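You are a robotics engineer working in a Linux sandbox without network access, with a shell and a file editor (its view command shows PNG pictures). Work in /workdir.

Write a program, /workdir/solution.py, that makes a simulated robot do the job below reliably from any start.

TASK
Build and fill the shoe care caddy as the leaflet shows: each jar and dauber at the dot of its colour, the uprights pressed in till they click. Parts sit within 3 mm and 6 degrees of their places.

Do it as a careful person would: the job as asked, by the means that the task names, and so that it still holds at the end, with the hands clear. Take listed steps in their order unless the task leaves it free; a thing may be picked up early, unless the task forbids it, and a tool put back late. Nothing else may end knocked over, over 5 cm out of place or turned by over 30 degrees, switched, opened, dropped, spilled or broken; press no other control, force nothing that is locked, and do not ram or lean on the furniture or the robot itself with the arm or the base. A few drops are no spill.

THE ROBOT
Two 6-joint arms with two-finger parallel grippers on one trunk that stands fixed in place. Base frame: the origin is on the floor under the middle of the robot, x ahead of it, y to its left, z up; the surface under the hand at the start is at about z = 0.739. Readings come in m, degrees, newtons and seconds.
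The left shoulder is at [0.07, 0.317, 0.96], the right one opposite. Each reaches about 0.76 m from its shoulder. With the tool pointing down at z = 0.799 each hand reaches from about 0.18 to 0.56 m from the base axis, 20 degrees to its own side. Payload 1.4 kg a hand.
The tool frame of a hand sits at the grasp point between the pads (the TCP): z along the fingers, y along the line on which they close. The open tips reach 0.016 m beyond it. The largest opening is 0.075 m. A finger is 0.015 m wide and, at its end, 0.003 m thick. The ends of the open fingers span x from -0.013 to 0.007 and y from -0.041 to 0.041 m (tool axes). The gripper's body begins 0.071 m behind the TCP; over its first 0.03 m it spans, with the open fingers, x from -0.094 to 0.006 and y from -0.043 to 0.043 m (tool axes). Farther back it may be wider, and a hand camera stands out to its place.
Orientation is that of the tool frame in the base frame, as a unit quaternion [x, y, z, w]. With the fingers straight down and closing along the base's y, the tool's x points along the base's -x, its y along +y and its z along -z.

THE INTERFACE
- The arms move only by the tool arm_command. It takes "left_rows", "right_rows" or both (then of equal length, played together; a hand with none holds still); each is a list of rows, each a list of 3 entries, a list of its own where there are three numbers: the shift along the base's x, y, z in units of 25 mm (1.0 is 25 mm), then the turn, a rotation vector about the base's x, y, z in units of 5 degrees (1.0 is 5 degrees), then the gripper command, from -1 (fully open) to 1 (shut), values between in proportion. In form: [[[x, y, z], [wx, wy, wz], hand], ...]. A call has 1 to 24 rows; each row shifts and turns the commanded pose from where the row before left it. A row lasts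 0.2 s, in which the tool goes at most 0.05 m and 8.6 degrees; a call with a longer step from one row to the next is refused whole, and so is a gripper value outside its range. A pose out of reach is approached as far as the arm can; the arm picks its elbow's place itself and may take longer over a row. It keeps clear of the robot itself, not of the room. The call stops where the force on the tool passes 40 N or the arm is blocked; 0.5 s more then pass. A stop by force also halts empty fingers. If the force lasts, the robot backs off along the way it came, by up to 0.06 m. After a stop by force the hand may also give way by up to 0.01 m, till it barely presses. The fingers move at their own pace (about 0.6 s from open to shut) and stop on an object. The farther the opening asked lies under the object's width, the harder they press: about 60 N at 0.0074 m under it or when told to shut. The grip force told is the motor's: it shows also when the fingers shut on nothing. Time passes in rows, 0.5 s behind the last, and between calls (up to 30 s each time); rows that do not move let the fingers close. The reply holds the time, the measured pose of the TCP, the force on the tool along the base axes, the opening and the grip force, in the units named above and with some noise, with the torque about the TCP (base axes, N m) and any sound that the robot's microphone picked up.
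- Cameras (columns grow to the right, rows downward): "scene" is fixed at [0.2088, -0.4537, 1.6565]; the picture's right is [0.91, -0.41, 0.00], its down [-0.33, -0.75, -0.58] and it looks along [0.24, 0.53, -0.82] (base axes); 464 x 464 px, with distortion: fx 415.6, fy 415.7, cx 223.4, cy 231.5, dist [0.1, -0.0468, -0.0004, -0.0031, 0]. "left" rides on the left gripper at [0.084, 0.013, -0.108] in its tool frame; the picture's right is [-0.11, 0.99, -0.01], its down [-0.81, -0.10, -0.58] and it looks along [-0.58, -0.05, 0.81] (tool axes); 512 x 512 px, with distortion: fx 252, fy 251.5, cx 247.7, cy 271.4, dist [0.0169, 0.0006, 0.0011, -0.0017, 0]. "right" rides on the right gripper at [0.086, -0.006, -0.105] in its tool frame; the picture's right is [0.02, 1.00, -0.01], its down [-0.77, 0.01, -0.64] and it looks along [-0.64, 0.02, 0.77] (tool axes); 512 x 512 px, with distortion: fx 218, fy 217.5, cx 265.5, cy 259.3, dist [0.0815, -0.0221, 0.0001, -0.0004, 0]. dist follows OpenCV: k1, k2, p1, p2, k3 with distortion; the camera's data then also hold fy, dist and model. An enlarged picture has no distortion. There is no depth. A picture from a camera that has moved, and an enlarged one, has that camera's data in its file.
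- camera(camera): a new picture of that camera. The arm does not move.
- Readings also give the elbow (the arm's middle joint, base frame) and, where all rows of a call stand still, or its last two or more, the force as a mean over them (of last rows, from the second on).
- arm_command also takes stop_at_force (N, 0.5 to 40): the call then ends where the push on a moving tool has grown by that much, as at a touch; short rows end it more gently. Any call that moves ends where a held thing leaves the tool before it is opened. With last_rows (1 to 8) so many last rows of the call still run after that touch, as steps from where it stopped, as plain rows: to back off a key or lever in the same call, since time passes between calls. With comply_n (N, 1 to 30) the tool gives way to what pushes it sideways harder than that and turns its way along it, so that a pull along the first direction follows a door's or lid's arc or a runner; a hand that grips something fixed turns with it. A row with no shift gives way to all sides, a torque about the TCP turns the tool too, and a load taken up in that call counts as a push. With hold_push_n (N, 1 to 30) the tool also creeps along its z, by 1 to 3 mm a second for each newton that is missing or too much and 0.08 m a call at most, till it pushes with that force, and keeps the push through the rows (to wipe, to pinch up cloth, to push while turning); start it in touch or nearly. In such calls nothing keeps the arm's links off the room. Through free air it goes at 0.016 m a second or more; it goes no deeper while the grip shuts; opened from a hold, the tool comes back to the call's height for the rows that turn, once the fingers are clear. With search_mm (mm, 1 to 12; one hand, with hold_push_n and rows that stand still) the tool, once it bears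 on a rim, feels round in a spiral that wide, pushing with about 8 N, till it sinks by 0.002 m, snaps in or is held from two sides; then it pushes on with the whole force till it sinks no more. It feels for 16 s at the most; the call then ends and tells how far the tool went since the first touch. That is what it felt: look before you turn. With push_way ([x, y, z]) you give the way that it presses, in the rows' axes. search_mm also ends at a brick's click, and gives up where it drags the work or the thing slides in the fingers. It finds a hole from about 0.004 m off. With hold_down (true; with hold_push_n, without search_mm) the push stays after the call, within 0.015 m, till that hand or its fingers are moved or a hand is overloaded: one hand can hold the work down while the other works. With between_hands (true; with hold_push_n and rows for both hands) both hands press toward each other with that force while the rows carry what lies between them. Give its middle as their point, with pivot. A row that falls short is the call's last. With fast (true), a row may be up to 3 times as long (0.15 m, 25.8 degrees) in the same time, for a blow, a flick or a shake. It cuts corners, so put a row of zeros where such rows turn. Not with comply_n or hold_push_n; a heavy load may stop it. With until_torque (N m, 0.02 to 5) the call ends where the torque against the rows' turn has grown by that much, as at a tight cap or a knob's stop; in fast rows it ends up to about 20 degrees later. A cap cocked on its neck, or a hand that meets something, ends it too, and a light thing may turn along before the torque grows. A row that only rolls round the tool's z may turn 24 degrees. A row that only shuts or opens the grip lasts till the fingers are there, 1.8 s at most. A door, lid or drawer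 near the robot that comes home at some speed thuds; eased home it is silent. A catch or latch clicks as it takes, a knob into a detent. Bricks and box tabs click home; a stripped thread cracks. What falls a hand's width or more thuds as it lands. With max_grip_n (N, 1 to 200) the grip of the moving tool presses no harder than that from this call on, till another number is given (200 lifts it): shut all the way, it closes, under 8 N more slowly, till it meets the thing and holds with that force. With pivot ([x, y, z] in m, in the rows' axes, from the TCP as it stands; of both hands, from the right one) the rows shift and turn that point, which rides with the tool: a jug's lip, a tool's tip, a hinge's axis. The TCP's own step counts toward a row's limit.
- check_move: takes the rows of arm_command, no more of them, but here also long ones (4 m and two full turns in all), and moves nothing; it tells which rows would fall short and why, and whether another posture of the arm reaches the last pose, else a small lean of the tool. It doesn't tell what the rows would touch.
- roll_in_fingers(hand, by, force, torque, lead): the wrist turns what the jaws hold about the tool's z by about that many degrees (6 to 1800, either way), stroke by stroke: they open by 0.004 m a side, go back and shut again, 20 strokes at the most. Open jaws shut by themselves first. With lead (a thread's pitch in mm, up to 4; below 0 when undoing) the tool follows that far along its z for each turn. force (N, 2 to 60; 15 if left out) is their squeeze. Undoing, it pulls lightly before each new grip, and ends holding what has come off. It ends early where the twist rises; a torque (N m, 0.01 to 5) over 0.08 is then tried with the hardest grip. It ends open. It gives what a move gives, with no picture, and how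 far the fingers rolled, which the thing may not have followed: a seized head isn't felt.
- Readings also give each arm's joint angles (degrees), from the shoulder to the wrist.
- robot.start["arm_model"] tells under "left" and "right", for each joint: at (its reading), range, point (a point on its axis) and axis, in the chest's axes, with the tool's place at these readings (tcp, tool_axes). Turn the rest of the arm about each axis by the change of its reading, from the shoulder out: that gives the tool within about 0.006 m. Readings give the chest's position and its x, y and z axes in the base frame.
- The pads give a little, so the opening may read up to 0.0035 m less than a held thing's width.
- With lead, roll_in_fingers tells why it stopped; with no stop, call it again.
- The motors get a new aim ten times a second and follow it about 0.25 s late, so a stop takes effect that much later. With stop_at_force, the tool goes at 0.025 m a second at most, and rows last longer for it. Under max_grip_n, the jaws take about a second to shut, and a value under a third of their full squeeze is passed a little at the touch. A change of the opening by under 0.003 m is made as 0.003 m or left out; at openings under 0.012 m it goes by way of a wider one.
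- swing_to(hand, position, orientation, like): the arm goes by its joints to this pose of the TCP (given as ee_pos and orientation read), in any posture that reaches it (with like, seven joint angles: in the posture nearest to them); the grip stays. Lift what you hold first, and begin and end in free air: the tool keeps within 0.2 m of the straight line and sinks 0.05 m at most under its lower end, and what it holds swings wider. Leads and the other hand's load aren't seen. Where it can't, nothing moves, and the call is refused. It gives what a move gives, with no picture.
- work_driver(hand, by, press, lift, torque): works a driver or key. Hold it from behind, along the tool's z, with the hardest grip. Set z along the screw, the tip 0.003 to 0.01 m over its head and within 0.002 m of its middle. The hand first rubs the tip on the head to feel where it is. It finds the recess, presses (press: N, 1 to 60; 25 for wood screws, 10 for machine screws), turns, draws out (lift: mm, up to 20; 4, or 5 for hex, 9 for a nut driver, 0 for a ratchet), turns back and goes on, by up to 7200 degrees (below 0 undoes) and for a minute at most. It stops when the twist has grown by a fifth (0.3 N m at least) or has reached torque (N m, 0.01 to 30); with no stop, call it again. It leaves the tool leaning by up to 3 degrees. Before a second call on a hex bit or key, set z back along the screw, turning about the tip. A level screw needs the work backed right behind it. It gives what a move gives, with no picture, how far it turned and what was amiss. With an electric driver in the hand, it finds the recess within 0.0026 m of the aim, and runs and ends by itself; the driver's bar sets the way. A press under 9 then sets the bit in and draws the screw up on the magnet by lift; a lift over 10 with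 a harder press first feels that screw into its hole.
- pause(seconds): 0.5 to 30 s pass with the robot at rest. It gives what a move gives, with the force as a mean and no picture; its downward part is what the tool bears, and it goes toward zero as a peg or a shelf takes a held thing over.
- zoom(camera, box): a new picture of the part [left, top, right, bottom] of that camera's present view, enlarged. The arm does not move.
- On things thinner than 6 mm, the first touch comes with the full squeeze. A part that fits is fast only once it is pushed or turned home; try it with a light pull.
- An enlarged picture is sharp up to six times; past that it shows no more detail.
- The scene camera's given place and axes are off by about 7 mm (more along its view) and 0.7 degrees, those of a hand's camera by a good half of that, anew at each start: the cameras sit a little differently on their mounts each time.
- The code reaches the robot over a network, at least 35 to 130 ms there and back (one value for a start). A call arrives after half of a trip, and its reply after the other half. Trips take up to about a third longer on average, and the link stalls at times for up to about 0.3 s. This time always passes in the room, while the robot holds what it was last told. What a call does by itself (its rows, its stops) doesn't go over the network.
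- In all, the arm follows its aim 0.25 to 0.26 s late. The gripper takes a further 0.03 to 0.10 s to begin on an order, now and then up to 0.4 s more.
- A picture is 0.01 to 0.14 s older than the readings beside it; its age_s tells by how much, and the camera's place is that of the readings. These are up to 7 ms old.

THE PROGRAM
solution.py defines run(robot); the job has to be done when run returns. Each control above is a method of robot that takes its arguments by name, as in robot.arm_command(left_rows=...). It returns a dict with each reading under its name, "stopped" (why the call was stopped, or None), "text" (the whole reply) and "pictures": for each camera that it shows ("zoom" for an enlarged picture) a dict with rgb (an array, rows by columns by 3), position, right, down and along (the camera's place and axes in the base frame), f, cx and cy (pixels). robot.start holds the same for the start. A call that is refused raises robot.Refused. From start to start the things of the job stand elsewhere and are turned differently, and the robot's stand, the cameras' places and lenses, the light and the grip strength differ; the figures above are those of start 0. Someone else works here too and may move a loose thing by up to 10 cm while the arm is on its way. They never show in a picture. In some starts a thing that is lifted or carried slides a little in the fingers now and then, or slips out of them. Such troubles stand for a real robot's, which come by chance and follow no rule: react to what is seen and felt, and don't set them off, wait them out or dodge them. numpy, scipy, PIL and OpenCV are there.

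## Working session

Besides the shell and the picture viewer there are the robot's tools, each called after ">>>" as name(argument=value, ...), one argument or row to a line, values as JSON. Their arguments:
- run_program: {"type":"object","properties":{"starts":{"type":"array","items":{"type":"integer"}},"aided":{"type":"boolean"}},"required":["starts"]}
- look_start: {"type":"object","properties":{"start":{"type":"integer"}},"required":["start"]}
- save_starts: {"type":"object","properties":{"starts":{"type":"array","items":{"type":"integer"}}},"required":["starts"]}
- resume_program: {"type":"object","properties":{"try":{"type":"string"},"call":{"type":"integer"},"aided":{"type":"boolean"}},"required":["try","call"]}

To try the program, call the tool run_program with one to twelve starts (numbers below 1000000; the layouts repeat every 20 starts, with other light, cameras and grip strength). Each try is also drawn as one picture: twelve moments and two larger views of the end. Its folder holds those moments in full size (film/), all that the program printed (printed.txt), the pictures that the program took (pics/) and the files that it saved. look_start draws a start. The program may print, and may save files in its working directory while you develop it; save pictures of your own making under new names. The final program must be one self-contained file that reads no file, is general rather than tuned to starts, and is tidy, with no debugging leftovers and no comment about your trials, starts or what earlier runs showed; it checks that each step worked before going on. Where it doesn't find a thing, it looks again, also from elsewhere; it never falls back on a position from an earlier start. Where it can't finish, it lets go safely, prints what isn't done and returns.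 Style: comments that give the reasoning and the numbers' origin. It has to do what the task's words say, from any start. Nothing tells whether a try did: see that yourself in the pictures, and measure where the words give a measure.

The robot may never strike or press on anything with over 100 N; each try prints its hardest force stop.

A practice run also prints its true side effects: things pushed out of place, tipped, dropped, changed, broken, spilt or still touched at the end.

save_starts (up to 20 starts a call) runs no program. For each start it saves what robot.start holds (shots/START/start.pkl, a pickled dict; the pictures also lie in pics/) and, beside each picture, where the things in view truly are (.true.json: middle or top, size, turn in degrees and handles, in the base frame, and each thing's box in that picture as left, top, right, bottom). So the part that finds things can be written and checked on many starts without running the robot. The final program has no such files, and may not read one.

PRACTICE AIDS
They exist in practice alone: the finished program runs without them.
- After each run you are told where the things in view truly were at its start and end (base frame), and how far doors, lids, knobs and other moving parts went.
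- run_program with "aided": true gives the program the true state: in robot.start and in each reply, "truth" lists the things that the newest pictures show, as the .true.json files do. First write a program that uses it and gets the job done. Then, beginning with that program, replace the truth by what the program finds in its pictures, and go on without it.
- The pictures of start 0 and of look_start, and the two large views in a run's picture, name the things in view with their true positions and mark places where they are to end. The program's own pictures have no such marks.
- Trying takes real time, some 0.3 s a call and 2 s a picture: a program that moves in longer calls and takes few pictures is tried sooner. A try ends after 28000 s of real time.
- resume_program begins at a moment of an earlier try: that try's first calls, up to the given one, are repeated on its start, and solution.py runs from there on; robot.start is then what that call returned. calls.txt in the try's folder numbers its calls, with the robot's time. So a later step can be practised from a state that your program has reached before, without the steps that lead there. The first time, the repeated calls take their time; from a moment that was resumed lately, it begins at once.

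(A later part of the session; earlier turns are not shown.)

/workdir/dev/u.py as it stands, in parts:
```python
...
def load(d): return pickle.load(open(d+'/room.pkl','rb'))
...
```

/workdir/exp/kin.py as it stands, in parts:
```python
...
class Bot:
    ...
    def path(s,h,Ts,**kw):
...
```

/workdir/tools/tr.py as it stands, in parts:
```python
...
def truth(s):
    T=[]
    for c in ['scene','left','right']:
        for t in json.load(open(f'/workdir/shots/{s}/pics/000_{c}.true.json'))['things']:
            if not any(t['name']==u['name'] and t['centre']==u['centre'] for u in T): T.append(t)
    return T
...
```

```bash
cd /workdir && cat src/40_arm.py src/50_room.py
```

```text
# ------------------------------------------------------------------------------------------------
# The arms. Axes, lengths and ranges are those of robot.start["arm_model"], with the angles counted
# from the posture that has the upper arm upright and the forearm and the hand straight ahead.
# ------------------------------------------------------------------------------------------------
JOINT_AXES = (Z, Y, Y, Y, Z, X)
JOINT_STEPS = ((0, 0, 0), (0.02, 0, 0), (0, 0, 0.264), (0.245, 0, 0.06), (0.074, 0, 0),
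               (0.0353, 0, 0))
WRIST_TO_TOOL = shift((0.131, 0, -0.044)) @ spin(Y, 90 * DEG)
JOINT_LOW = np.array([-148, -88, -76, -88, -88, -118]) * DEG    # at -76 the elbow is straight
JOINT_HIGH = np.array([148, 118, 85, 88, 88, 118]) * DEG
# N m per radian: the force readings against the joints' give when the tool bears on something.
JOINT_STIFFNESS = np.array([80.0, 80.0, 80.0, 10.0, 10.0, 10.0])
WIDEST = 0.075
# The calibration's expected spread: joint offsets, give under the arm's own weight (per N m), the
# shoulder's place, the camera's place on its bracket.
CALIBRATION_SPREAD = np.r_[np.array([2, 1.2, 1.2, 3, 2, 3, 0.03, 0.06, 0.3, 0.3]) * DEG,
                           np.full(3, 2 * MM), spread(4, 0.4)]
USUAL_GIVE = np.array([0.05, 0.05, 0.25, 0.25]) * DEG       # per N m, behind the motors' readings


def finger_balls():
    """Balls (x, y, z, radius) that fill one finger, in the tool's frame with the pad on y = 0."""
    # Height along the tool, back edge and thickness in mm, from a side view of the finger.
    outline = ((14.5, -6, 3), (8, -11, 4.5), (0, -17, 6), (-10, -25, 9), (-21, -35, 13),
               (-33, -48, 17), (-46, -72, 21), (-60, -92, 24))
    return np.array([(x, thick / 2, z, thick / 2) for z, back, thick in outline
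                     for x in np.linspace(back + thick / 2, 6.5 - thick / 2,
                                          int((6.5 - back) / max(thick, 6.5)) + 1)]) * MM


FINGER_BALLS = finger_balls()
# The gripper's body as the robot's description gives it, its motor and the camera's stalk.
HAND_BALLS = np.vstack([grid((-80, -56, -32, -8), (-28, 0, 28), [-80], [20]),
                        grid([-44], [0], (-112, -140, -166), [35]),
                        grid((10, 30, 50, 70), [0], [-120], [9])]) * MM
# By the joint whose frame they ride on: upper arm, forearm, wrist motor.
LINK_BALLS = {1: grid([0], [0], (50, 105, 160, 215, 264), [48]) * MM,
              2: np.array([(50, 0, 50, 48), (100, 0, 60, 44), (150, 0, 60, 44), (200, 0, 60, 44),
                           (245, 0, 60, 46)]) * MM,
              3: np.array([(30, 0, 35, 42), (74, 0, 62, 42)]) * MM}
FINGER_COUNT = 2 * len(FINGER_BALLS)
HAND_COUNT = FINGER_COUNT + len(HAND_BALLS) + 1


def joint_frames(shoulder, joints):
    """The frames of the six joints and of the tool."""
    frame, frames = shift(shoulder), []
    for index, (axis, step) in enumerate(zip(JOINT_AXES, JOINT_STEPS)):
        frame = frame @ shift(step) @ spin(axis, joints[..., index])
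        frames.append(frame)
    return frames + [frame @ WRIST_TO_TOOL]


def solve_joints(shoulder, tool):
    """The joints for a tool pose, elbow up. Out of reach, the elbow comes out beyond its range."""
    wrist = tool @ inverse(shift(JOINT_STEPS[5]) @ WRIST_TO_TOOL)
    x, y, z = np.moveaxis(wrist[..., :3, 3] - shoulder, -1, 0)
    swing = np.arctan2(y, x)
    turn = spin(Z, -swing) @ wrist
    pitch = np.arctan2(-turn[..., Z, X], turn[..., X, X])
    out = np.hypot(x, y) - JOINT_STEPS[1][X] - JOINT_STEPS[4][X] * np.cos(pitch)
    up = z + JOINT_STEPS[4][X] * np.sin(pitch)
    upper, fore = length(np.array(JOINT_STEPS[2:4]))
    bend = np.arccos(np.clip((out ** 2 + up ** 2 - upper ** 2 - fore ** 2) / (2 * upper * fore), -1, 1))
    lean = np.arctan2(out, up) - np.arctan2(fore * np.sin(bend), upper + fore * np.cos(bend))
    elbow = bend - np.arctan2(JOINT_STEPS[3][X], JOINT_STEPS[3][Z])
    return np.stack([swing, lean, elbow, pitch - lean - elbow,
                     np.arcsin(np.clip(turn[..., Y, X], -1, 1)),
                     np.arctan2(-turn[..., Y, Z], turn[..., Y, Y])], -1)


def joint_room(joints):
    """How far the joint nearest to an end of its range is from it."""
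    return np.minimum(joints - JOINT_LOW, JOINT_HIGH - joints).min(-1)


def weight_torques(joints):
    """N m on the second to fifth joint, for estimated link masses of 1.5, 1, 0.8 and 0.7 kg."""
    lean, fore, pitch = np.moveaxis(np.cumsum(joints[..., 1:4], -1), -1, 0)
    wrist = (1 + 0.5 * np.cos(joints[..., 4])) * np.cos(pitch) + 0.2 * np.sin(pitch)
    elbow = wrist + 4.8 * np.cos(fore) + 1.4 * np.sin(fore)
    return np.stack([elbow + 8.4 * np.sin(lean), elbow, wrist,
                     -0.5 * np.sin(pitch) * np.sin(joints[..., 4])], -1)


def carry_balls(frame, balls):
    centres = apply(frame, balls[..., :3])
    return np.concatenate([centres, np.broadcast_to(balls[..., 3:], centres.shape[:-1] + (1,))], -1)


class Arm:
    """One arm. Joints are as its motors read them; poses are true ones, by the calibration."""

    def __init__(self, robot, name):
        self.robot, self.name = robot, name
        self.side = 1 if name == "left" else -1
        self.shoulder = np.array([0.06, 0.3 * self.side, 0.96])
        self.calibration = np.zeros(len(CALIBRATION_SPREAD))
        self.other = None
        self.held = None
        self.read(robot.start)
        self.aim = self.stated_tool         # the pose last commanded, which rows count from
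        self.opening = WIDEST               # the opening last commanded
        picture = robot.start["pictures"][name]
        self.focal, self.centre = picture["f"], np.array([picture["cx"], picture["cy"]])
        self.picture_size = len(picture["rgb"])
        self.stated_mount = inverse(self.stated_tool) @ stated_camera(picture)

    def read(self, reply):
        angles = reply[f"{self.name}_joint angles"]
        self.joints = np.array([-self.side * angles[0], angles[1], angles[3] - 90, angles[4],
                                self.side * (angles[5] - 90), -self.side * angles[6]]) * DEG
        self.stated_tool = shift(reply[f"{self.name}_ee_pos"])
        self.stated_tool[:3, :3] = Rotation.from_quat(reply[f"{self.name}_orientation"]).as_matrix()
        self.force = np.array(reply[f"{self.name}_wrist_force"])
        self.width = reply[f"{self.name}_grip_width"]

    def mirrored(self, degrees):
        """Joints for this arm from angles that are written for the right one."""
        return np.asarray(degrees) * (-self.side, 1, 1, 1, -self.side, -self.side) * DEG

    def joint_error(self, joints):
        error = np.zeros(joints.shape) + self.calibration[:6]
        error[..., 1:5] += (USUAL_GIVE + self.calibration[6:10]) * weight_torques(joints)
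        return error

    def frames(self, joints):
        return joint_frames(self.shoulder + self.calibration[10:13], joints + self.joint_error(joints))

    def joints_for(self, tool):
        true = solve_joints(self.shoulder + self.calibration[10:13], tool)
        return true - self.joint_error(true - self.calibration[:6])

    def room(self, joints):
        """Room to the joints' ends, which bound both what is commanded and where a joint truly is."""
        return np.minimum(joint_room(joints), joint_room(joints + self.joint_error(joints)))

    def correction(self, joints):
        """What turns a pose as the robot states it into the true one, in this posture."""
        return self.frames(joints)[-1] @ inverse(joint_frames(self.shoulder, joints)[-1])

    def true_camera(self, joints, stated):
        return self.correction(joints) @ stated @ nudge(self.calibration[13:])

    @property
    def tool(self):
        return self.correction(self.joints) @ self.stated_tool

    @property
    def mount(self):
        return self.stated_mount @ nudge(self.calibration[13:])

    def hand_balls(self, width):
        """Fingers, body and camera in the tool's frame, for one opening or for several."""
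        camera = np.r_[place(self.mount, -12 * MM * UP), 15 * MM]
        balls = np.vstack([FINGER_BALLS, FINGER_BALLS * (1, -1, 1, 1), HAND_BALLS, camera])
        apart = np.zeros(balls.shape)
        apart[:FINGER_COUNT, Y] = np.sign(balls[:FINGER_COUNT, Y]) / 2
        return balls + np.multiply.outer(width, apart)

    def balls(self, joints, width):
        """Balls that fill the hand, then the upper arm, the forearm and the wrist."""
        frames = self.frames(joints)
        return np.concatenate([carry_balls(frames[-1], self.hand_balls(width))]
                              + [carry_balls(frames[joint], balls)
                                 for joint, balls in LINK_BALLS.items()], -2)

    def play(self, aims):
        """Commands these stated poses in turn. Returns the robot's words; a stop is trouble."""
        rows, words = [], ""
        for aim in aims:
            change = difference(self.aim, aim)
            # A little under the interface's limits for a row, 50 mm and 8.6 degrees.
            count = int(max(length(change[:3]) / 0.045, length(change[3:]) / (8 * DEG))) + 1
            rows += [[(change[:3] / count / 0.025).tolist(), (change[3:] / count / (5 * DEG)).tolist(),
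                      float(np.clip(1 - 2 * self.opening / WIDEST, -1, 1))]] * count
            self.aim = aim
        for first in range(0, len(rows), 24):
            reply = self.robot.arm_command(**{f"{self.name}_rows": rows[first:first + 24]})
            self.read(reply)
            self.other.read(reply)
            words += reply["text"]
            if reply["stopped"]:
                self.aim = self.stated_tool
                raise Trouble(f"the {self.name} arm was stopped: {reply['stopped']}")
        return words

    def sweep(self, postures):
        """Goes through these postures along straight lines in joint space."""
        steps = joint_steps([self.joints, *postures], 5 * DEG)
        # Half a step at each end eases the soft joints into and out of the move.
        steps = np.vstack([steps[:2].mean(0), steps[1:-1], steps[-2:].mean(0), steps[-1]])
        self.play(joint_frames(self.shoulder, steps)[-1])

    def zoom(self, middle, half):
        half = int(np.clip(half, self.picture_size / 12, self.picture_size / 2))
        column, row = np.clip(middle, half, self.picture_size - half).astype(int).tolist()
        reply = self.robot.zoom(camera=self.name,
                                box=[column - half, row - half, column + half, row + half])
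        return View(reply["pictures"]["zoom"], self)

    def look_at(self, points, margin):
        """A picture just wide enough for these points and a margin (m) round them."""
        local = apply(inverse(self.tool @ self.mount), points)
        depth = np.maximum(local[:, 2:], 0.03)
        pixels = np.vstack([(local[:, :2] + side * margin) / depth for side in (-1, 1)])
        pixels = np.clip(pixels * self.focal + self.centre, 0, self.picture_size)
        return self.zoom((pixels.min(0) + pixels.max(0)) / 2, np.ptp(pixels, axis=0).max() / 2)

    def look_round(self):
        """The two upper corners of the camera's view, enlarged; the gripper fills the rest."""
        return [self.zoom((column, 0), 0.29 * self.picture_size) for column in (0, self.picture_size)]


def joint_steps(postures, step):
    """The postures with more in between, so that no joint turns by more than a step."""
    legs = [np.linspace(start, end, int(np.abs(end - start).max() / step) + 2)[1:]
            for start, end in zip(postures, postures[1:])]
    return np.vstack([postures[0], *legs])
# ------------------------------------------------------------------------------------------------
# What is known of the room, and how the arms get through it.
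# ------------------------------------------------------------------------------------------------
CELL = 2 * MM                               # of the maps of the table
MAP_ORIGIN = np.array([-0.05, -0.85])       # the maps cover what the arms reach ahead of the robot
MAP_CELLS = (480, 850)
TALLEST = 0.19                              # an upright in its stand, and 25 mm to spare
PARKED = (10, -12, 13, 77, 0, 0)            # hand high and drawn in, in front of its shoulder
# Free of walls before anything is seen: the robot's own stand and the space between its hands.
FREE_AT_FIRST = np.array([(x, side * y) for x, y in ((-0.2, 0.42), (0.13, 0.42), (0.36, 0.36), (0.54, 0.2))
                          for side in (-1, 1)])


class Thing:
    def __init__(self, name, shape, pose=None):
        self.name, self.shape, self.pose = name, shape, pose

    @property
    def middle(self):
        return place(self.pose, self.shape.middle)

    @property
    def corners(self):
        return apply(self.pose, self.shape.corners)

    def distance(self, points):
        return self.shape.distances(apply(inverse(self.pose), points)).min(-1)


class Part(Thing):
    def __init__(self, kind, colour=None):
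        super().__init__(f"{colour} {kind.name}" if colour else kind.name, kind.shape)
        self.kind, self.colour = kind, colour
        self.racked = True          # still as it was laid out
        self.goal = None            # its place in the box's frame
        self.done = False
        self.in_hand = None         # its pose in the tool's frame while it is held


def cells_at(points):
    """Indices into the maps of the table."""
    index = np.clip(np.rint((points[..., :2] - MAP_ORIGIN) / CELL), 0, np.array(MAP_CELLS) - 1)
    return tuple(np.moveaxis(index.astype(int), -1, 0))


def gap_between(balls, others):
    """The narrowest gap between each set of balls and one other set."""
    centres = balls[..., :3].astype(np.float32)
    squares = ((centres ** 2).sum(-1)[..., None] + (others[:, :3] ** 2).sum(-1).astype(np.float32)
               - 2 * centres @ others[:, :3].T.astype(np.float32))
    return ((np.sqrt(np.maximum(squares, 0)) - others[:, 3].astype(np.float32)).min(-1)
            - balls[..., 3]).min(-1)


def gap_to_things(balls, things):
    """The narrowest gap between each set of balls and the things; 50 mm stands for plenty."""
    gaps = np.full(balls.shape[:-1], 0.05)
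    for thing in things:
        near = length(balls[..., :3] - thing.middle) - balls[..., 3] < thing.shape.radius + 0.05
        near &= balls[..., Z] - balls[..., 3] < thing.corners[:, Z].max() + 0.05
        gaps[near] = np.minimum(gaps[near], thing.distance(balls[near][:, :3]) - balls[near][:, 3])
    return gaps.min(-1)


class Room:
    def __init__(self, robot):
        self.arms = left, right = Arm(robot, "left"), Arm(robot, "right")
        left.other, right.other = right, left
        self.random = np.random.default_rng(0)
        self.table = 0.739          # as the robot's description has it, till it is measured
        self.scale = 1.0
        self.box = Thing("box", box_shape(self.scale))
        self.parts = []
        self.walls = ConvexHull(FREE_AT_FIRST).equations
        self.clutter = np.full(MAP_CELLS, TALLEST)      # heights of what is not a part of the kit
        self.bare = np.zeros(MAP_CELLS, bool)           # where the table is known to be empty
        # The robot's platform, its mast and the feet of its arms, from pictures of the robot.
        self.stand = Thing("stand", Shape(1, blocks([
            (-135, 135, -405, 405, 600, 895), (-45, 45, -45, 45, 895, 1700),
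            (5, 115, 245, 355, 895, 990), (5, 115, -355, -245, 895, 990)])), np.eye(4))

    def things(self, but=()):
        """The box and the parts that rest at a known place."""
        held = [arm.held for arm in self.arms]
        return [thing for thing in [self.box, *self.parts]
                if thing.pose is not None and thing not in held and thing not in but]

    def gap_to_room(self, balls):
        """Gap to the table, the walls and the clutter.

        Fingertips work right beside the parts, closer than the clutter is mapped, so for the small
        balls only the table counts.
        """
        clutter = np.where(balls[..., 3] > 8 * MM, self.clutter[cells_at(balls)], 0)
        above = balls[..., Z] - self.table - clutter
        inside = -(balls[..., :2] @ self.walls[:, :2].T + self.walls[:, 2]).max(-1)
        return (np.minimum(above, inside) - balls[..., 3]).min(-1)

    def clearance(self, arm, joints, width, other=None, but=()):
        """The narrowest gap round the arm in each posture; other is the other arm's balls."""
        balls = arm.balls(joints, width)
        hand, upper_arm = balls[..., :HAND_COUNT, :], balls[..., HAND_COUNT:HAND_COUNT + 5, :]
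        if other is None:
            other = arm.other.balls(arm.other.joints, arm.other.width)
        camera = hand[..., -1:, :]
        folded = (length(camera[..., :3] - upper_arm[..., :3]) - camera[..., 3] - upper_arm[..., 3])
        # The robot keeps its own distance from itself, so plans leave it 15 mm more there.
        itself = np.minimum.reduce([gap_between(balls, other), gap_to_things(hand, [self.stand]),
                                    folded.min(-1)]) - 15 * MM
        return np.minimum.reduce([self.gap_to_room(balls), gap_to_things(balls, self.things(but)),
                                  itself])

    def route_clearance(self, arm, joints):
        """Like clearance, with what the hand holds."""
        gaps = self.clearance(arm, joints, arm.width if arm.held else max(arm.width, arm.opening))
        if arm.held:
            load = carry_balls(arm.frames(joints)[-1] @ arm.held.in_hand, arm.held.kind.balls)
            gaps = np.minimum.reduce([
                gaps, self.gap_to_room(load), gap_to_things(load, self.things() + [self.stand]),
                gap_between(load, arm.other.balls(arm.other.joints, arm.other.width))])
        return gaps

    def route(self, arm, goal):
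        """Postures that lead to the goal: straight if that is clear, else by way of others."""
        ends = np.array([arm.joints, goal])
        at_ends = self.route_clearance(arm, ends) - 2 * MM
        tips = arm.frames(ends)[-1][:, :3, 3]

        def is_clear(postures):
            steps = joint_steps(postures, 2.5 * DEG)
            away = length(arm.frames(steps)[-1][:, None, :3, 3] - tips)
            # The arm trails its aim and cuts corners: 18 mm, less only where it sets out or arrives.
            needed = np.minimum((at_ends + 0.1 * away).min(1), 18 * MM)
            return (self.route_clearance(arm, steps) > needed).all()

        if is_clear(ends):
            return [goal]
        # Leaning the upper arm back lifts the hand; the rest of a detour is drawn at random.
        for wildness in np.linspace(0.1, 1.5, 150):
            lift = self.random.uniform(0, 30, (3, 1)) * (0, -1, 0.3, 0.4, 0, 0) * min(1, 3 * wildness)
            stray = self.random.normal(0, 15, (3, 6)) * wildness * np.array([[0.3], [1], [0.3]])
            detour = np.clip(np.linspace(*ends, 3) + (lift + stray) * DEG,
                             JOINT_LOW + 4 * DEG, JOINT_HIGH - 4 * DEG)
            if is_clear([arm.joints, *detour, goal]):
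                return [*detour, goal]
        raise Trouble(f"no clear way for the {arm.name} arm")

    def travel(self, arm, goal):
        if np.abs(goal - arm.joints).max() > 1.5 * DEG:
            arm.sweep(self.route(arm, goal))

    def park(self, arm):
        self.travel(arm, arm.mirrored(PARKED))
```

```bash
cd /workdir && cat src/55_calibrate.py src/60_find.py
```

```text
# ------------------------------------------------------------------------------------------------
# Calibration. The readings are off by degrees, so each hand first looks at the box from many
# postures. That gives the arms' errors, the kit's scale, the table's height and the box's place.
# ------------------------------------------------------------------------------------------------
def tint(rgb):
    """Red and blue against green, as logarithms: shade changes them little."""
    logs = np.log(np.asarray(rgb, np.float32) + 4)
    return logs[..., ::2] - logs[..., 1:2]


def lookouts(room, arm, count=3000):
    """Random postures that keep the hand above everything, with the camera's pose in each."""
    joints = arm.mirrored(room.random.uniform((-80, -25, -55, 45, -40, -110),
                                              (75, 45, 25, 84, 40, 110), (count, 6)))
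    balls = arm.balls(joints, arm.width)
    joints = joints[(balls[..., Z] - balls[..., 3]).min(1) > room.table + TALLEST + 0.02]
    joints = joints[room.clearance(arm, joints, arm.width) > 20 * MM]
    return joints, arm.frames(joints)[-1] @ arm.mount


def in_clear_view(arm, cameras, points):
    """Which points each camera pose has in the part of its view that the gripper leaves free."""
    local = apply(inverse(cameras), points)
    across, down = np.moveaxis(local[..., :2] / np.maximum(local[..., 2:], MM), -1, 0)
    edge = 0.43 * arm.picture_size / arm.focal
    return (np.abs(across) < edge) & (down > -edge) & (down < np.minimum(np.abs(across) - 0.2, 0.1))


def fit_box(room, view, pose, sigma, tolerance):
    """Fits the camera to the box. Returns the match, the camera in the box's frame, its spread."""
    camera = view.pose
    for _ in range(2):
        link = Link(camera, sigma)
        sights = [Sight(view, room.box.shape, link, [Link(pose, spread(1e-3, 1e-3))])]
        information = fit(sights, tolerance)
        camera, tolerance = link.pose, 2 * MM
    # The outline of half a box is 400 pixels long at the least, which makes over 120 points.
    quality = match(sights) * (len(sights[0].points) > 120)
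    return quality, inverse(pose) @ camera, np.linalg.inv(information)[:6, :6]


def box_guesses(room, view):
    """Poses for the box from the patches of wood colour that are about its size, best first."""
    red, blue = np.moveaxis(tint(view.rgb), -1, 0)
    guesses = []
    # The cameras' colour casts differ, so several limits for "yellow enough" are tried.
    for limit in (0.5, 0.7, 0.9):
        wood = ndimage.binary_opening(ndimage.binary_fill_holes((red - blue > limit) & (red > 0)),
                                      iterations=4)
        for outline in cv2.findContours(wood.astype(np.uint8), cv2.RETR_EXTERNAL,
                                        cv2.CHAIN_APPROX_SIMPLE)[0]:
            points = view.on_level(outline[:, 0], room.table + BOX_HEIGHT / 2 * MM)[:, :2] / MM
            middle, sides, angle = cv2.minAreaRect(points.astype(np.float32))
            misfit = np.abs(np.log((np.sort(sides) + 1) / (BOX_WIDTH + 15, BOX_LENGTH + 15))).sum()
            if misfit < 0.8 and cv2.contourArea(points.astype(np.float32)) > 0.55 * np.prod(sides):
                turn = spin(Z, (angle + 90 * (sides[0] < sides[1])) * DEG)
                guesses.append((misfit, shift((*np.multiply(middle, MM), room.table)) @ turn))
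    return [pose for _, pose in sorted(guesses, key=lambda guess: guess[0])]


def spot_box(room, view):
    """The box's pose as this view has it, or None."""
    for guess in box_guesses(room, view)[:3]:
        for attempt in range(8):
            stray = room.random.normal(size=6) * spread((12, 12, 0), (0, 0, 5)) * (attempt > 1)
            start = guess @ spin(Z, np.pi * attempt) @ nudge(stray)
            quality, camera, _ = fit_box(room, view, start, spread(40, 6), 12 * MM)
            if quality > 0.55:
                # The outline fits either way round; the holes and the dots decide.
                about = view.pose @ inverse(camera) @ spin(Z, np.pi)
                rival = fit_box(room, view, about, spread(40, 6), 6 * MM)
                if max(quality, rival[0]) > 0.7:
                    return view.pose @ inverse(camera if quality > rival[0] else rival[1])
    return None


def find_box(room, arm, hint):
    """Looks towards the hint, then at ever wider places round it, till the hand sees the box."""
    joints, cameras = lookouts(room, arm)
    target = hint
    for attempt in range(14):
        around = circle(target, 0.2)
        downward = unit(cameras[:, :3, 3] - target)[:, Z]
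        best = np.argmax(in_clear_view(arm, cameras, around).mean(1) + downward
                         + room.random.uniform(0, 0.1, len(joints)))
        room.travel(arm, joints[best])
        view = arm.zoom(arm.centre, arm.picture_size)
        pose = spot_box(room, view)
        if pose is not None:
            return pose
        guesses = box_guesses(room, view)
        target = (guesses[0][:3, 3] if guesses and attempt % 2 == 0 else
                  hint + room.random.uniform(-1, 1, 3) * (0.15, 0.35, 0))
    raise Trouble(f"the {arm.name} hand's camera does not find the box")


def solve_calibration(room, records):
    """Fits the arms' errors and the box to the records. Returns each record's miss in sigmas."""
    count = len(CALIBRATION_SPREAD)

    def misses(values):
        room.box.pose = shift(values[:3]) @ spin(Z, values[3])
        room.scale = values[4]
        for arm, errors in zip(room.arms, values[5:].reshape(2, count)):
            arm.calibration = errors * CALIBRATION_SPREAD
        rows = []
        for view, in_box, weights in records:
            # A picture cannot tell a large box from a near one, so the camera's distance scales.
            seen = room.box.pose @ shift((room.scale - 1) * in_box[:3, 3]) @ in_box
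            expected = view.arm.true_camera(view.postures[0][1], view.stated_pose)
            rows.append(weights @ twist(inverse(seen) @ expected))
        return np.concatenate([*rows, values[5:], [(room.scale - 1) / 0.05, (values[Z] - 0.739) / 0.01]])

    start = np.r_[room.box.pose[:3, 3], heading(room.box.pose), room.scale,
                  np.ravel([arm.calibration / CALIBRATION_SPREAD for arm in room.arms])]
    left_over = misses(least_squares(misses, start, x_scale="jac", max_nfev=8).x)
    return length(left_over[:6 * len(records)].reshape(-1, 6))


def calibrate(room, views_per_arm=10):
    """Calibrates both arms on the box. Returns the wide views that were taken on the way."""
    records, views = [], []
    room.box = Thing("box", box_shape(1.0))
    for arm in room.arms:
        arm.calibration = np.zeros(len(CALIBRATION_SPREAD))
    for arm in room.arms:
        hint = np.array([0.42, 0, room.table]) if room.box.pose is None else room.box.pose[:3, 3]
        seen = find_box(room, arm, hint)
        if room.box.pose is None:
            room.box.pose = shift((*seen[:2, 3], room.table)) @ spin(Z, heading(seen))
        visited, wanted = [], len(records) + views_per_arm
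        while len(records) < wanted:
            if len(visited) > 2 * views_per_arm:
                raise Trouble("the box is not where it was first seen")
            visited.append(arm.joints)
            view = arm.look_at(apply(seen, room.box.shape.corners), 0.02)
            quality, in_box, doubt = fit_box(room, view, seen, spread(30, 5), 10 * MM)
            if quality < 0.65 and (seen := spot_box(room, view)) is not None:
                quality, in_box, doubt = fit_box(room, view, seen, spread(30, 5), 2 * MM)
            if quality > 0.65:
                # Play in the gears, which no calibration takes up, adds to the picture's doubt.
                doubt = doubt + np.diag(spread(0.5, 0.12) ** 2)
                records.append((view, in_box, np.linalg.cholesky(np.linalg.inv(doubt)).T))
                if solve_calibration(room, records).max() > 10:
                    raise Trouble("the views of the box do not agree")
            views += arm.look_round()

            # Next comes the posture least like those so far, of those that show most of the box.
            joints, cameras = lookouts(room, arm)
            shown = in_clear_view(arm, cameras, room.box.corners).mean(1)
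            unlike = length((joints[:, None] - visited) * (1, 1, 1, 1.5, 1.5, 0.6)).min(1)
            near = length(cameras[:, :3, 3] - room.box.middle) < 0.6
            if len(records) < wanted:
                room.travel(arm, joints[np.argmax(unlike * np.minimum(shown, 0.9) ** 4 * (0.2 + near))])
            # The model has the nominal size, so it shows as the true box does from nearer or farther.
            eye = (arm.tool @ arm.mount)[:3, 3]
            seen = shift((eye - room.box.pose[:3, 3]) * (1 - 1 / room.scale)) @ room.box.pose
        room.park(arm)
    room.table = room.box.pose[Z, 3]
    room.box.shape = box_shape(room.scale)
    room.records = records
    for view in views:
        view.relocate()
    return views


def survey(room, views, count, centre, radius):
    """Adds wide views of the table round a centre, each of what has been seen least so far."""
    spots = grid(np.arange(0.05, 0.86, 0.04), np.arange(-0.8, 0.81, 0.04), [room.table + 0.02])
    reach = np.minimum(*[length((spots - arm.shoulder)[:, :2]) for arm in room.arms])
    spots = spots[(length(spots - centre) < radius) & (reach < 0.8)
                  & (room.stand.distance(spots) > 0.04)]

    def detail(arm, cameras):
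        rays = cameras[:, None, :3, 3] - spots
        return in_clear_view(arm, cameras, spots) * unit(rays)[..., Z] * (0.4 / length(rays)) ** 2

    for arm in room.arms:
        for _ in range(count):
            seen = sum((detail(view.arm, view.pose[None])[0] / 2 for view in views), 0 * spots[:, 0])
            joints, cameras = lookouts(room, arm)
            room.travel(arm, joints[np.argmax(np.sqrt(detail(arm, cameras)) @ np.exp(-seen))])
            views += arm.look_round()
            yield
        room.park(arm)
# ------------------------------------------------------------------------------------------------
# Finding the parts: colour tells where one may be, and its edges prove it and place it.
# ------------------------------------------------------------------------------------------------
# Typical looks, lit and shaded, taken from pictures: tint (red, blue) and log brightness, each less
# the table's in the same picture, which takes out the light's and the camera's cast.
LOOKS = {"table": [(0, 0, 0), (0, 0, -0.5)],
         "pale": [(0.14, 0.07, 0.2), (0.13, 0.05, -0.3)],
         "black": [(0.12, 0.08, -1.25), (0.13, 0, -2.2)],
         "wood": [(0.33, -0.2, 0.25), (0.42, -0.35, 0), (0.42, -0.42, -0.4), (0.42, -0.48, -0.9)],
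         "dark wood": [(0.33, 0, -0.35), (0.42, -0.12, -0.6), (0.35, -0.15, -1.1)],
         "brown": [(0.61, -0.24, -0.3), (0.68, -0.42, -0.45), (0.7, -0.3, -1.1)],
         "red": [(1, 0.1, -0.2), (1.35, 0.25, -0.1), (1.5, 0.25, -0.8)],
         "blue": [(-0.3, 0.5, -0.4)]}
PAINTS = list(LOOKS)
UNSEEN = len(PAINTS)
CELL_PLACES = MAP_ORIGIN + CELL * np.moveaxis(np.indices(MAP_CELLS), 0, -1)


def learn_table_colour(room, views):
    """Each camera's colour for the table, from a circle round the box, most of which is bare."""
    points = circle(room.box.pose[:3, 3], room.box.shape.radius + 0.02)
    for arm in room.arms:
        colours = np.vstack([view.colours_at(points)[view.shows(points)]
                             for view in views if view.arm is arm])
        arm.table_tint = np.median(tint(colours), 0)
        arm.table_light = np.median(colours.max(1))


def paint_labels(room, view):
    """The nearest of the looks for every second pixel; the robot itself is blanked out."""
    rgb = view.rgb[::2, ::2]
    tints, light = tint(rgb) - view.arm.table_tint, rgb.max(-1) + np.float32(4)
    bare = length(tints) < 0.08
    usual = np.percentile(light[bare], 60) if bare.mean() > 0.05 else view.arm.table_light
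    # Shade changes the brightness about five times as much as the tint.
    features = np.dstack([tints, 0.2 * np.log(light / usual)])
    labels = np.argmin([np.min([length(features - np.float32(look) * np.float32((1, 1, 0.2)))
                                for look in looks], 0) for looks in LOOKS.values()], 0).astype(np.uint8)
    coarse = np.arange(3, view.size, 8)
    blocked = ~in_sight(view.pose[:3, 3], view.on_level(grid(coarse, coarse), room.table + 0.02),
                        view.balls, [room.stand])
    blocked = ndimage.binary_dilation(blocked.reshape(len(coarse), -1).T, iterations=2)
    labels[cv2.resize(blocked.astype(np.uint8), labels.shape) > 0] = UNSEEN
    return labels


class Overview:
    """Views laid over each other on level planes. They agree where a surface lies in the plane."""

    def __init__(self, room, views):
        self.room, self.views = room, list(views)
        for view in views:
            if view.labels is None:
                view.labels = paint_labels(room, view)
        self.planes = {}

    def share(self, paint, height):
        """For each map cell, the share of the views that see this paint there at this height."""
        key = round(height / MM)
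        if key not in self.planes:
            plane = np.array([(0, CELL, 0, 0), (CELL, 0, 0, 0), (*MAP_ORIGIN, height, 1)]).T
            layers = []
            for view in self.views:
                local = (inverse(view.pose) @ plane)[:3]
                lens = np.array([(view.focal, 0, view.centre[0]), (0, view.focal, view.centre[1]),
                                 (0, 0, 2)])
                layer = cv2.warpPerspective(view.labels, lens @ local, MAP_CELLS[::-1],
                                            flags=cv2.INTER_NEAREST | cv2.WARP_INVERSE_MAP,
                                            borderValue=UNSEEN)
                rows, columns = np.ogrid[:MAP_CELLS[0], :MAP_CELLS[1]]
                layer[local[Z, 0] * columns < -local[Z, 1] * rows - local[Z, 2]] = UNSEEN    # behind it
                layers.append(layer)
            self.planes = {key: np.array(layers)}
        layers = self.planes[key]
        return ((layers == PAINTS.index(paint)).sum(0, np.float32)
                / ((layers != UNSEEN).sum(0, np.float32) + 0.5))

    def guesses(self, part, rest, count):
        """The likeliest poses for a part resting this way, with a score of up to 1 for each."""
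        shape = part.shape
        rest = shift(place(rest, shape.middle) * (-1, -1, 0) + self.room.table * UP) @ rest
        reach = np.arange(-int(shape.radius / CELL) - 6, int(shape.radius / CELL) + 7) * CELL
        plan = grid(reach, reach)

        def inside(height, paint=None):
            points = apply(inverse(rest), np.c_[plan, np.full(len(plan), height)])
            chosen = [paint in (None, each) for each in shape.paints]
            return (shape.distances(points)[:, chosen] < 0).any(1)

        # Cut each piece a little under its top: its paint should fill the cut and end at its rim.
        heights = [apply(rest, solid)[:, Z] for solid in shape.solids]
        cuts = []
        for paint, height in {(paint, round(max(z.max() - 4 * MM, z.mean()), 3))
                              for paint, z in zip(shape.paints, heights) if paint}:
            cut = inside(height, paint)
            if (cut & ~inside(height + 8 * MM)).sum() > 0.25 * cut.sum():
                away = ndimage.distance_transform_edt(~cut.reshape(len(reach), -1)).ravel() * CELL
                share = self.share(part.colour if paint == "cream" else paint, height)
                for thing in self.room.things(but=[part]):
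                    near = length(CELL_PLACES - thing.middle[:2]) < thing.shape.radius
                    points = np.c_[CELL_PLACES[near], np.full(near.sum(), height)]
                    share[near] *= thing.distance(points) > 3 * MM
                cuts.append((share, plan[cut], plan[(away > 5 * MM) & (away < 11 * MM)]))

        # Only places that put the largest cut's middle on the right paint are scored.
        share, cut, _ = max(cuts, key=lambda each: len(each[1]))
        stride = 1 if len(cut) < 400 else 2
        places = CELL_PLACES[::stride, ::stride][ndimage.maximum_filter(share, 3)[::stride, ::stride] > 0.4]
        alike = len(part.kind.turns) if abs(rest[Z, Z]) > 0.99 else 1
        yaws = np.arange(0, 2 * np.pi / alike, min(4 * MM / shape.radius, 10 * DEG))
        found = []
        for turn in spin(Z, yaws[:1] if alike > 2 else yaws):
            middles = places - turn[:2, :2] @ cut.mean(0)
            scores = np.mean([sign * 2 * plane[cells_at(middles[:, None] + probes[::len(probes) // 40 + 1]
                                                        @ turn[:2, :2].T)].mean(1)
                              for plane, *both in cuts for sign, probes in zip((1, -1), both)], 0)
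            for _ in range(count if len(scores) else 0):
                best = np.argmax(scores)
                found.append((scores[best], shift((*middles[best], 0)) @ turn @ rest))
                scores[length(middles - middles[best]) < 0.02] = 0
        guesses = []
        for score, pose in sorted(found, key=lambda guess: -guess[0]):
            if score > 0.15 and all(length(place(pose - other, shape.middle)) > 0.02 for _, other in guesses):
                guesses.append((score, pose))
        return guesses[:count]


def best_views(views, points, hiding, count):
    """The views that show the points largest, from sides as different as may be."""
    rays = np.array([view.pose[:3, 3] for view in views]) - points.mean(0)
    worth = np.array([view.shows(points, hiding).mean() ** 2 * view.focal for view in views]) / length(rays)
    chosen = []
    while len(chosen) < count and worth.max() > 0:
        best = np.argmax(worth)
        chosen.append(views[best])
        worth *= np.minimum(length(unit(rays) - unit(rays[best])) / 0.4 + 0.05, 1)
        worth[best] = 0
    return chosen


def fit_resting(room, part, views, pose, sigma, tries):
    """Fits a resting part from the pose and from others round it. Returns the match and the pose."""
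    hiding = room.things(but=[part]) + [room.stand]
    views = best_views(views, apply(pose, part.kind.balls[:, :3]), hiding, 5)
    if not views:
        return 0, pose

    def attempt(start, stray, tolerance):
        link = Link(start, sigma, shift(place(start, part.shape.middle)))
        link.change = stray
        sights = [Sight(view, part.shape, Link(view.pose, CAMERA_SPREAD), [link], hiding,
                        room.table + part.kind.rack * part.racked + MM) for view in views]
        fit(sights, tolerance, 0.5 * MM)
        return match(sights), link.pose

    strays = room.random.normal(size=(tries, 6)) * sigma * (np.arange(tries) > 0)[:, None]
    best = max((attempt(pose, stray, 3 * MM) for stray in strays), key=lambda result: result[0])
    return attempt(best[1], np.zeros(6), MM)


def map_table(room, overview):
    """Walls stand at the table's edges, so the arms keep above the table and the robot's stand."""
    share = overview.share("table", room.table)
    room.bare = ndimage.binary_opening(share > 0.2, iterations=2)
    # A wall may look green in spots; only wide patches that most views agree on count as table.
    patches, _ = ndimage.label(ndimage.binary_opening(share > 0.6, iterations=5))
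    sure = (patches > 0) & (np.bincount(patches.ravel())[patches] * CELL ** 2 > 0.01)
    under_things = [circle(thing.middle, 0.03)[:, :2] for thing in room.things()]
    room.walls = ConvexHull(np.vstack([CELL_PLACES[sure], FREE_AT_FIRST, *under_things])).equations
```

```bash
cd /workdir && cat dev/cal_run.py dev/u.py dev/t6.py tools/build.py tools/ed.py tools/tr.py tools/mont.py; ls runs; ls runs/014_start1
```

```text
import lib, pickle, time, traceback
from lib import *
np.set_printoptions(precision=2,suppress=True,linewidth=200)
class Spy:
    def __init__(s,robot): s.robot=robot; s.start=robot.start; s.Refused=robot.Refused; s.truth={}; s.note(robot.start)
    def note(s,r):
        for t in r.get('truth') or []: s.truth[t['name'],tuple(np.round(t['centre'],2))]=t
        return r
    def __getattr__(s,n):
        if n.startswith('__'): raise AttributeError(n)
        return lambda **k: s.note(getattr(s.robot,n)(**k))
    def __getstate__(s): return dict(truth=s.truth)
def gauge(room,T):
    b=[t for t in T if t['name']=='caddy box'][0]
    return room.box.pose@inverse(shift(b['centre'][:2]+[b['foot_top_z'][0]])@spin(Z,b['yaw']*DEG))
def run(robot):
    spy=Spy(robot); room=Room(spy); views=[]; t=time.process_time()
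    try:
        for arm in room.arms:
            arm.opening=0.004; arm.play([shift(UP*max(0,1.0-arm.aim[2,3]))@arm.aim]*3)
        for arm in room.arms: room.park(arm)
        views=calibrate(room)
        print('miss',solve_calibration(room,room.records).max().round(1),'s %.4f'%room.scale,room.box.pose[:3,3]*1000,heading(room.box.pose)/DEG,'cpu',time.process_time()-t)
        for _ in survey(room,views,4,room.box.middle,0.7): pass
        T=list(spy.truth.values()); G=gauge(room,T); room.close=[]
        T=[t for t in T if t['name'].split()[-1] in 'divider brush bar jar dauber peg upright'.split()]
        P=apply(G,np.array([t['centre'] for t in T]))
        for arm in room.arms:
            rays=[np.tile(-UP,(len(P),1))]
            for k in range(5):
                j,c=lookouts(room,arm); d=c[:,None,:3,3]-P; ok=in_clear_view(arm,c,P)&(length(d)<.5)
                i=np.argmax((ok*np.minimum(length(unit(d)[:,None]-np.array(rays)).min(1),.8)/length(d)).sum(1)); rays.append(np.where(ok[i,:,None],unit(d[i]),-UP))
                room.travel(arm,j[i])
                for t,p,o in zip(T,P,ok[i]):
                    if o: room.close.append((t,arm.look_at(p[None],max(t['size'])/2+.025)))
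            room.park(arm)
    except Exception: traceback.print_exc()
    pickle.dump((room,views,list(spy.truth.values())),open('room.pkl','wb'))
from lib import *
import lib, pickle, time, sys, glob
sys.path.insert(0,'/workdir/tools'); from mont import mont
from tr import truth
from cal_run import gauge, Spy
np.set_printoptions(precision=2,suppress=True,linewidth=200)
RUNS=sorted(glob.glob('/workdir/runs/01[34]_*'))
def load(d): return pickle.load(open(d+'/room.pkl','rb'))
def bgr(v,k=1,gain=1.25): return cv2.resize(cv2.convertScaleAbs(v.rgb[:,:,::-1],alpha=gain),None,fx=k,fy=k,interpolation=cv2.INTER_CUBIC)
def dots(im,uv,col=(255,255,0),k=1):
    for i,u in enumerate(uv): cv2.circle(im,tuple(np.clip(((u+.5)*k-.5)*16,-1e5,1e5).astype(int).tolist()),12,col if isinstance(col,tuple) else col[i],-1,cv2.LINE_AA,4)
    return im
def show(sights,k=1):
    ims={}
    for s in sights:
        im=ims.setdefault(s.view,bgr(s.view,k)); dots(im,s.view.pixels(apply(s.frames()[0],s.points)),[(255,255,0) if f>.5 else (255,0,255) for f in s.found],k)
    return list(ims.values())
def mapimg(x): return cv2.cvtColor((np.clip(x,0,1)*255).astype(np.uint8),cv2.COLOR_GRAY2BGR)
from u import *
ims=[]
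for d in RUNS:
    room,views,T=load(d); G=gauge(room,T); t0=time.time()
    for v in views: v.labels=None
    learn_table_colour(room,views); ov=Overview(room,views); K=kinds_of_parts(room.scale); print('\n',d[-7:],end=' ')
    for n,c,k in [('upright',None,2),('bar',None,1),('brush',None,1)]+[(n,c,1) for n in('jar','dauber') for c in CREAMS]+[('long divider',None,1),('short divider',None,2),('peg',None,2)]:
        part=Part(K[n],c); tr=apply(G,np.array([t['centre'] for t in T if t['name'].endswith(n) and (c or '') in t['name']])); print('|',(c or '')[:2]+n[:3],end=' ')
        for sc,P in ov.guesses(part,K[n].rests[0],k+1):
            q,P=fit_resting(room,part,views,P,spread((3,3,1.5*('div' in n)+.3),(.5,.5,np.degrees(3*MM/(part.shape.size[:2].max()/2)))),3); e=length(tr-place(P,part.shape.middle)).min()/MM
            print('%d,%d%s'%(sc*100,q*100,'' if e<8 else 'X%d'%e),end=' ')
            if e<8: part.pose=P; room.parts.append(part); part=Part(K[n],c)
    print('%.0fs'%(time.time()-t0),end='')
    map_table(room,ov); im=mapimg(ov.share('table',room.table)); im[(CELL_PLACES@room.walls[:,:2].T+room.walls[:,2]).max(-1)>0,2]=150; ims.append(im[::-1,::-1].copy())
mont(ims,'../tmp/a.png',3,.55)
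"""build.py [dev_script]: joins src/*.py into lib.py (for offline use) and solution.py"""
import glob, sys
text='\n\n'.join(open(f).read() for f in sorted(glob.glob('/workdir/src/*.py')))
open('/workdir/dev/lib.py','w').write(text)
if len(sys.argv)>1:
    if sys.argv[1]!='-': open('/workdir/solution.py','w').write(f"import sys\nsys.path.insert(0,'/workdir/dev')\nfrom {sys.argv[1]} import run\n")
else: open('/workdir/solution.py','w').write(text)
def sub(f,a,b):
    f='/workdir/'+f if '/' in f else __import__('glob').glob(f'/workdir/src/{f}*')[0]
    s=open(f).read(); assert s.count(a)==1,(f,a,s.count(a)); open(f,'w').write(s.replace(a,b))
def cut(f,a,z,b):
    """replace from the start of a up to the start of z (or the end if z is None)"""
    f='/workdir/'+f if '/' in f else __import__('glob').glob(f'/workdir/src/{f}*')[0]
    s=open(f).read(); assert s.count(a)==1,(f,a,s.count(a)); i=s.index(a); j=len(s) if z is None else s.index(z,i); open(f,'w').write(s[:i]+b+s[j:])
import json, pickle, numpy as np
def truth(s):
    T=[]
    for c in ['scene','left','right']:
        for t in json.load(open(f'/workdir/shots/{s}/pics/000_{c}.true.json'))['things']:
            if not any(t['name']==u['name'] and t['centre']==u['centre'] for u in T): T.append(t)
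    return T
if __name__=='__main__':
    names=['caddy box','long divider','short divider','shine brush','handle bar','peg','upright','jar','dauber']
    for n in names:
        print(n)
        for s in range(20):
            L=[t for t in truth(s) if t['name'].endswith(n)]
            if not L: print('  ',s,'-'); continue
            print('  ',s,' | '.join('%d,%d y%d'%(t['centre'][0]*1000,t['centre'][1]*1000,t['yaw']) if n not in('jar','dauber') else '%s %d,%d'%(t['name'][:2],t['centre'][0]*1000,t['centre'][1]*1000) for t in L), [int(round(x*1000)) for x in L[0]['size']], L[0]['foot_top_z'][0] if n=='caddy box' else '')
import sys, cv2, numpy as np
def mont(files, out, cols, scale=1.0, label=True):
    ims=[]
    for f in files:
        im=cv2.imread(f) if isinstance(f,str) else f
        if scale!=1: im=cv2.resize(im,None,fx=scale,fy=scale,interpolation=cv2.INTER_CUBIC if scale>1 else cv2.INTER_AREA)
        if label and isinstance(f,str): cv2.putText(im,'/'.join(f.split('/')[-3::2]),(3,12),0,0.4,(0,255,255),1)
        ims.append(im)
    h=max(i.shape[0] for i in ims); w=max(i.shape[1] for i in ims)
    rows=(len(ims)+cols-1)//cols
    M=np.zeros((rows*h,cols*w,3),np.uint8)
    for k,im in enumerate(ims):
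        r,c=divmod(k,cols); M[r*h:r*h+im.shape[0],c*w:c*w+im.shape[1]]=im
    cv2.imwrite(out,M)
if __name__=='__main__':
    mont(sys.argv[4:],sys.argv[1],int(sys.argv[2]),float(sys.argv[3]))
002_start0
003_start6
004_start13
004_start4
004_start5
005_start13
006_start13
008_start17
009_start13
011_start2
012_start14
013_start12
013_start6
014_start1
014_start13
014_start17
014_start18
014_start19
014_start2
014_start3
014_start9
calls.txt
film
film.png
pics
printed.txt
room.pkl
solution.py
```

View /workdir/start0/pics/000_scene.png

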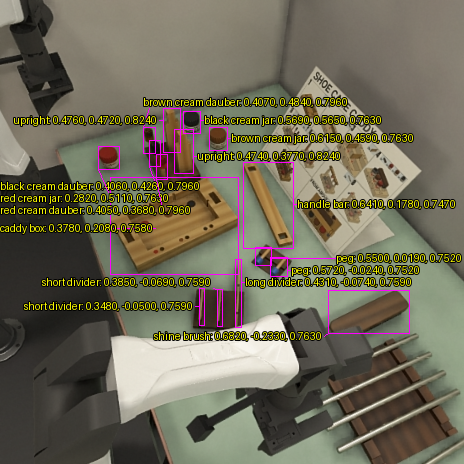

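```bash
cd /workdir && python - <<'E'
import sys; sys.path.insert(0,'tools')
from tr import truth
for t in truth(0): print(t)
import json
print(json.load(open('shots/0/pics/000_scene.true.json')).keys())
import collections
for s in range(20):
    c=collections.Counter(t['name'].split()[-1] for t in truth(s)); print(s,dict(c))
E
```

```text
{'name': 'caddy box', 'centre': [0.378, 0.208, 0.758], 'size': [0.294, 0.171, 0.038], 'yaw': -174.0, 'tilt': 0, 'foot_top_z': [0.739, 0.777], 'box': [110, 177, 238, 274]}
{'name': 'long divider', 'centre': [0.431, -0.074, 0.759], 'size': [0.218, 0.005, 0.03], 'yaw': -118.0, 'tilt': 0, 'foot_top_z': [0.744, 0.774], 'box': [235, 259, 241, 327]}
{'name': 'short divider', 'centre': [0.348, -0.05, 0.759], 'size': [0.005, 0.08, 0.03], 'yaw': 152.0, 'tilt': 0, 'foot_top_z': [0.744, 0.774], 'box': [199, 288, 204, 325]}
{'name': 'short divider', 'centre': [0.385, -0.069, 0.759], 'size': [0.005, 0.08, 0.03], 'yaw': 152.0, 'tilt': 0, 'foot_top_z': [0.744, 0.774], 'box': [217, 289, 222, 326]}
{'name': 'shine brush', 'centre': [0.682, -0.233, 0.763], 'size': [0.195, 0.049, 0.048], 'yaw': -178.0, 'tilt': 0, 'foot_top_z': [0.739, 0.787], 'box': [328, 290, 409, 333]}
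{'name': 'handle bar', 'centre': [0.641, 0.178, 0.747], 'size': [0.303, 0.038, 0.017], 'yaw': -98.0, 'tilt': 0, 'foot_top_z': [0.739, 0.756], 'box': [243, 162, 293, 248]}
{'name': 'black cream jar', 'centre': [0.569, 0.565, 0.763], 'size': [0.053, 0.053, 0.048], 'yaw': 86.0, 'tilt': 0, 'foot_top_z': [0.739, 0.787], 'box': [183, 111, 200, 133]}
{'name': 'black cream dauber', 'centre': [0.406, 0.426, 0.796], 'size': [0.026, 0.026, 0.104], 'yaw': -102.0, 'tilt': 0, 'foot_top_z': [0.744, 0.848], 'box': [149, 140, 160, 166]}
{'name': 'brown cream jar', 'centre': [0.615, 0.459, 0.763], 'size': [0.053, 0.053, 0.048], 'yaw': -103.0, 'tilt': 0, 'foot_top_z': [0.739, 0.787], 'box': [209, 127, 227, 150]}
{'name': 'brown cream dauber', 'centre': [0.407, 0.484, 0.796], 'size': [0.026, 0.026, 0.104], 'yaw': -92.0, 'tilt': 0, 'foot_top_z': [0.744, 0.848], 'box': [143, 127, 155, 153]}
{'name': 'red cream jar', 'centre': [0.282, 0.511, 0.763], 'size': [0.053, 0.053, 0.048], 'yaw': -123.0, 'tilt': 0, 'foot_top_z': [0.739, 0.787], 'box': [98, 146, 119, 169]}
{'name': 'red cream dauber', 'centre': [0.405, 0.368, 0.796], 'size': [0.026, 0.026, 0.104], 'yaw': 56.0, 'tilt': 0, 'foot_top_z': [0.744, 0.848], 'box': [156, 154, 167, 179]}
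{'name': 'peg', 'centre': [0.55, 0.019, 0.752], 'size': [0.017, 0.06, 0.017], 'yaw': -63.0, 'tilt': 0, 'foot_top_z': [0.743, 0.76], 'box': [255, 247, 271, 265]}
{'name': 'peg', 'centre': [0.572, -0.024, 0.752], 'size': [0.017, 0.06, 0.017], 'yaw': -63.0, 'tilt': 0, 'foot_top_z': [0.743, 0.76], 'box': [270, 257, 287, 276]}
{'name': 'upright', 'centre': [0.476, 0.472, 0.824], 'size': [0.017, 0.042, 0.159], 'yaw': -89.0, 'tilt': 0, 'foot_top_z': [0.744, 0.903], 'box': [163, 108, 180, 152]}
{'name': 'upright', 'centre': [0.474, 0.377, 0.824], 'size': [0.017, 0.042, 0.159], 'yaw': -90.0, 'tilt': 0, 'foot_top_z': [0.744, 0.903], 'box': [174, 129, 193, 173]}
dict_keys(['time_s', 'things'])
0 {'box': 1, 'divider': 3, 'brush': 1, 'bar': 1, 'jar': 3, 'dauber': 3, 'peg': 2, 'upright': 2}
1 {'box': 1, 'divider': 3, 'brush': 1, 'bar': 1, 'jar': 3, 'dauber': 3, 'peg': 2, 'upright': 2}
2 {'box': 1, 'divider': 3, 'brush': 1, 'bar': 1, 'jar': 3, 'dauber': 3, 'peg': 2, 'upright': 2}
3 {'box': 1, 'divider': 3, 'brush': 1, 'bar': 1, 'jar': 3, 'dauber': 3, 'peg': 2, 'upright': 2}
4 {'box': 1, 'divider': 3, 'brush': 1, 'bar': 1, 'jar': 3, 'dauber': 3, 'peg': 2, 'upright': 2}
5 {'box': 1, 'divider': 3, 'brush': 1, 'bar': 1, 'jar': 3, 'dauber': 3, 'peg': 2, 'upright': 2}
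6 {'box': 1, 'divider': 3, 'brush': 1, 'bar': 1, 'jar': 3, 'dauber': 3, 'peg': 2, 'upright': 2}
7 {'box': 1, 'divider': 3, 'brush': 1, 'bar': 1, 'jar': 3, 'dauber': 3, 'peg': 2, 'upright': 2}
8 {'box': 1, 'divider': 3, 'brush': 1, 'bar': 1, 'jar': 3, 'dauber': 3, 'peg': 2, 'upright': 2}
9 {'box': 1, 'divider': 3, 'brush': 1, 'bar': 1, 'jar': 3, 'dauber': 3, 'peg': 2, 'upright': 2}
10 {'box': 1, 'divider': 3, 'brush': 1, 'bar': 1, 'jar': 3, 'dauber': 3, 'peg': 2, 'upright': 2}
11 {'box': 1, 'divider': 3, 'brush': 1, 'bar': 1, 'jar': 3, 'dauber': 3, 'peg': 2, 'upright': 2}
12 {'box': 1, 'divider': 3, 'brush': 1, 'bar': 1, 'jar': 3, 'dauber': 3, 'peg': 2, 'upright': 2}
13 {'box': 1, 'divider': 3, 'brush': 1, 'bar': 1, 'jar': 3, 'dauber': 3, 'peg': 2, 'upright': 2}
14 {'box': 1, 'divider': 3, 'brush': 1, 'bar': 1, 'jar': 3, 'dauber': 3, 'peg': 2, 'upright': 2}
15 {'box': 1, 'divider': 3, 'brush': 1, 'bar': 1, 'jar': 3, 'dauber': 3, 'peg': 2, 'upright': 2}
16 {'box': 1, 'divider': 3, 'brush': 1, 'bar': 1, 'jar': 3, 'dauber': 3, 'peg': 2, 'upright': 2}
17 {'box': 1, 'divider': 3, 'brush': 1, 'bar': 1, 'jar': 2, 'dauber': 3, 'peg': 2, 'upright': 2, 'holder': 1}
18 {'box': 1, 'divider': 3, 'brush': 1, 'bar': 1, 'jar': 3, 'dauber': 3, 'peg': 2, 'upright': 2}
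19 {'box': 1, 'divider': 3, 'brush': 1, 'bar': 1, 'jar': 3, 'dauber': 3, 'peg': 2, 'upright': 2}
```

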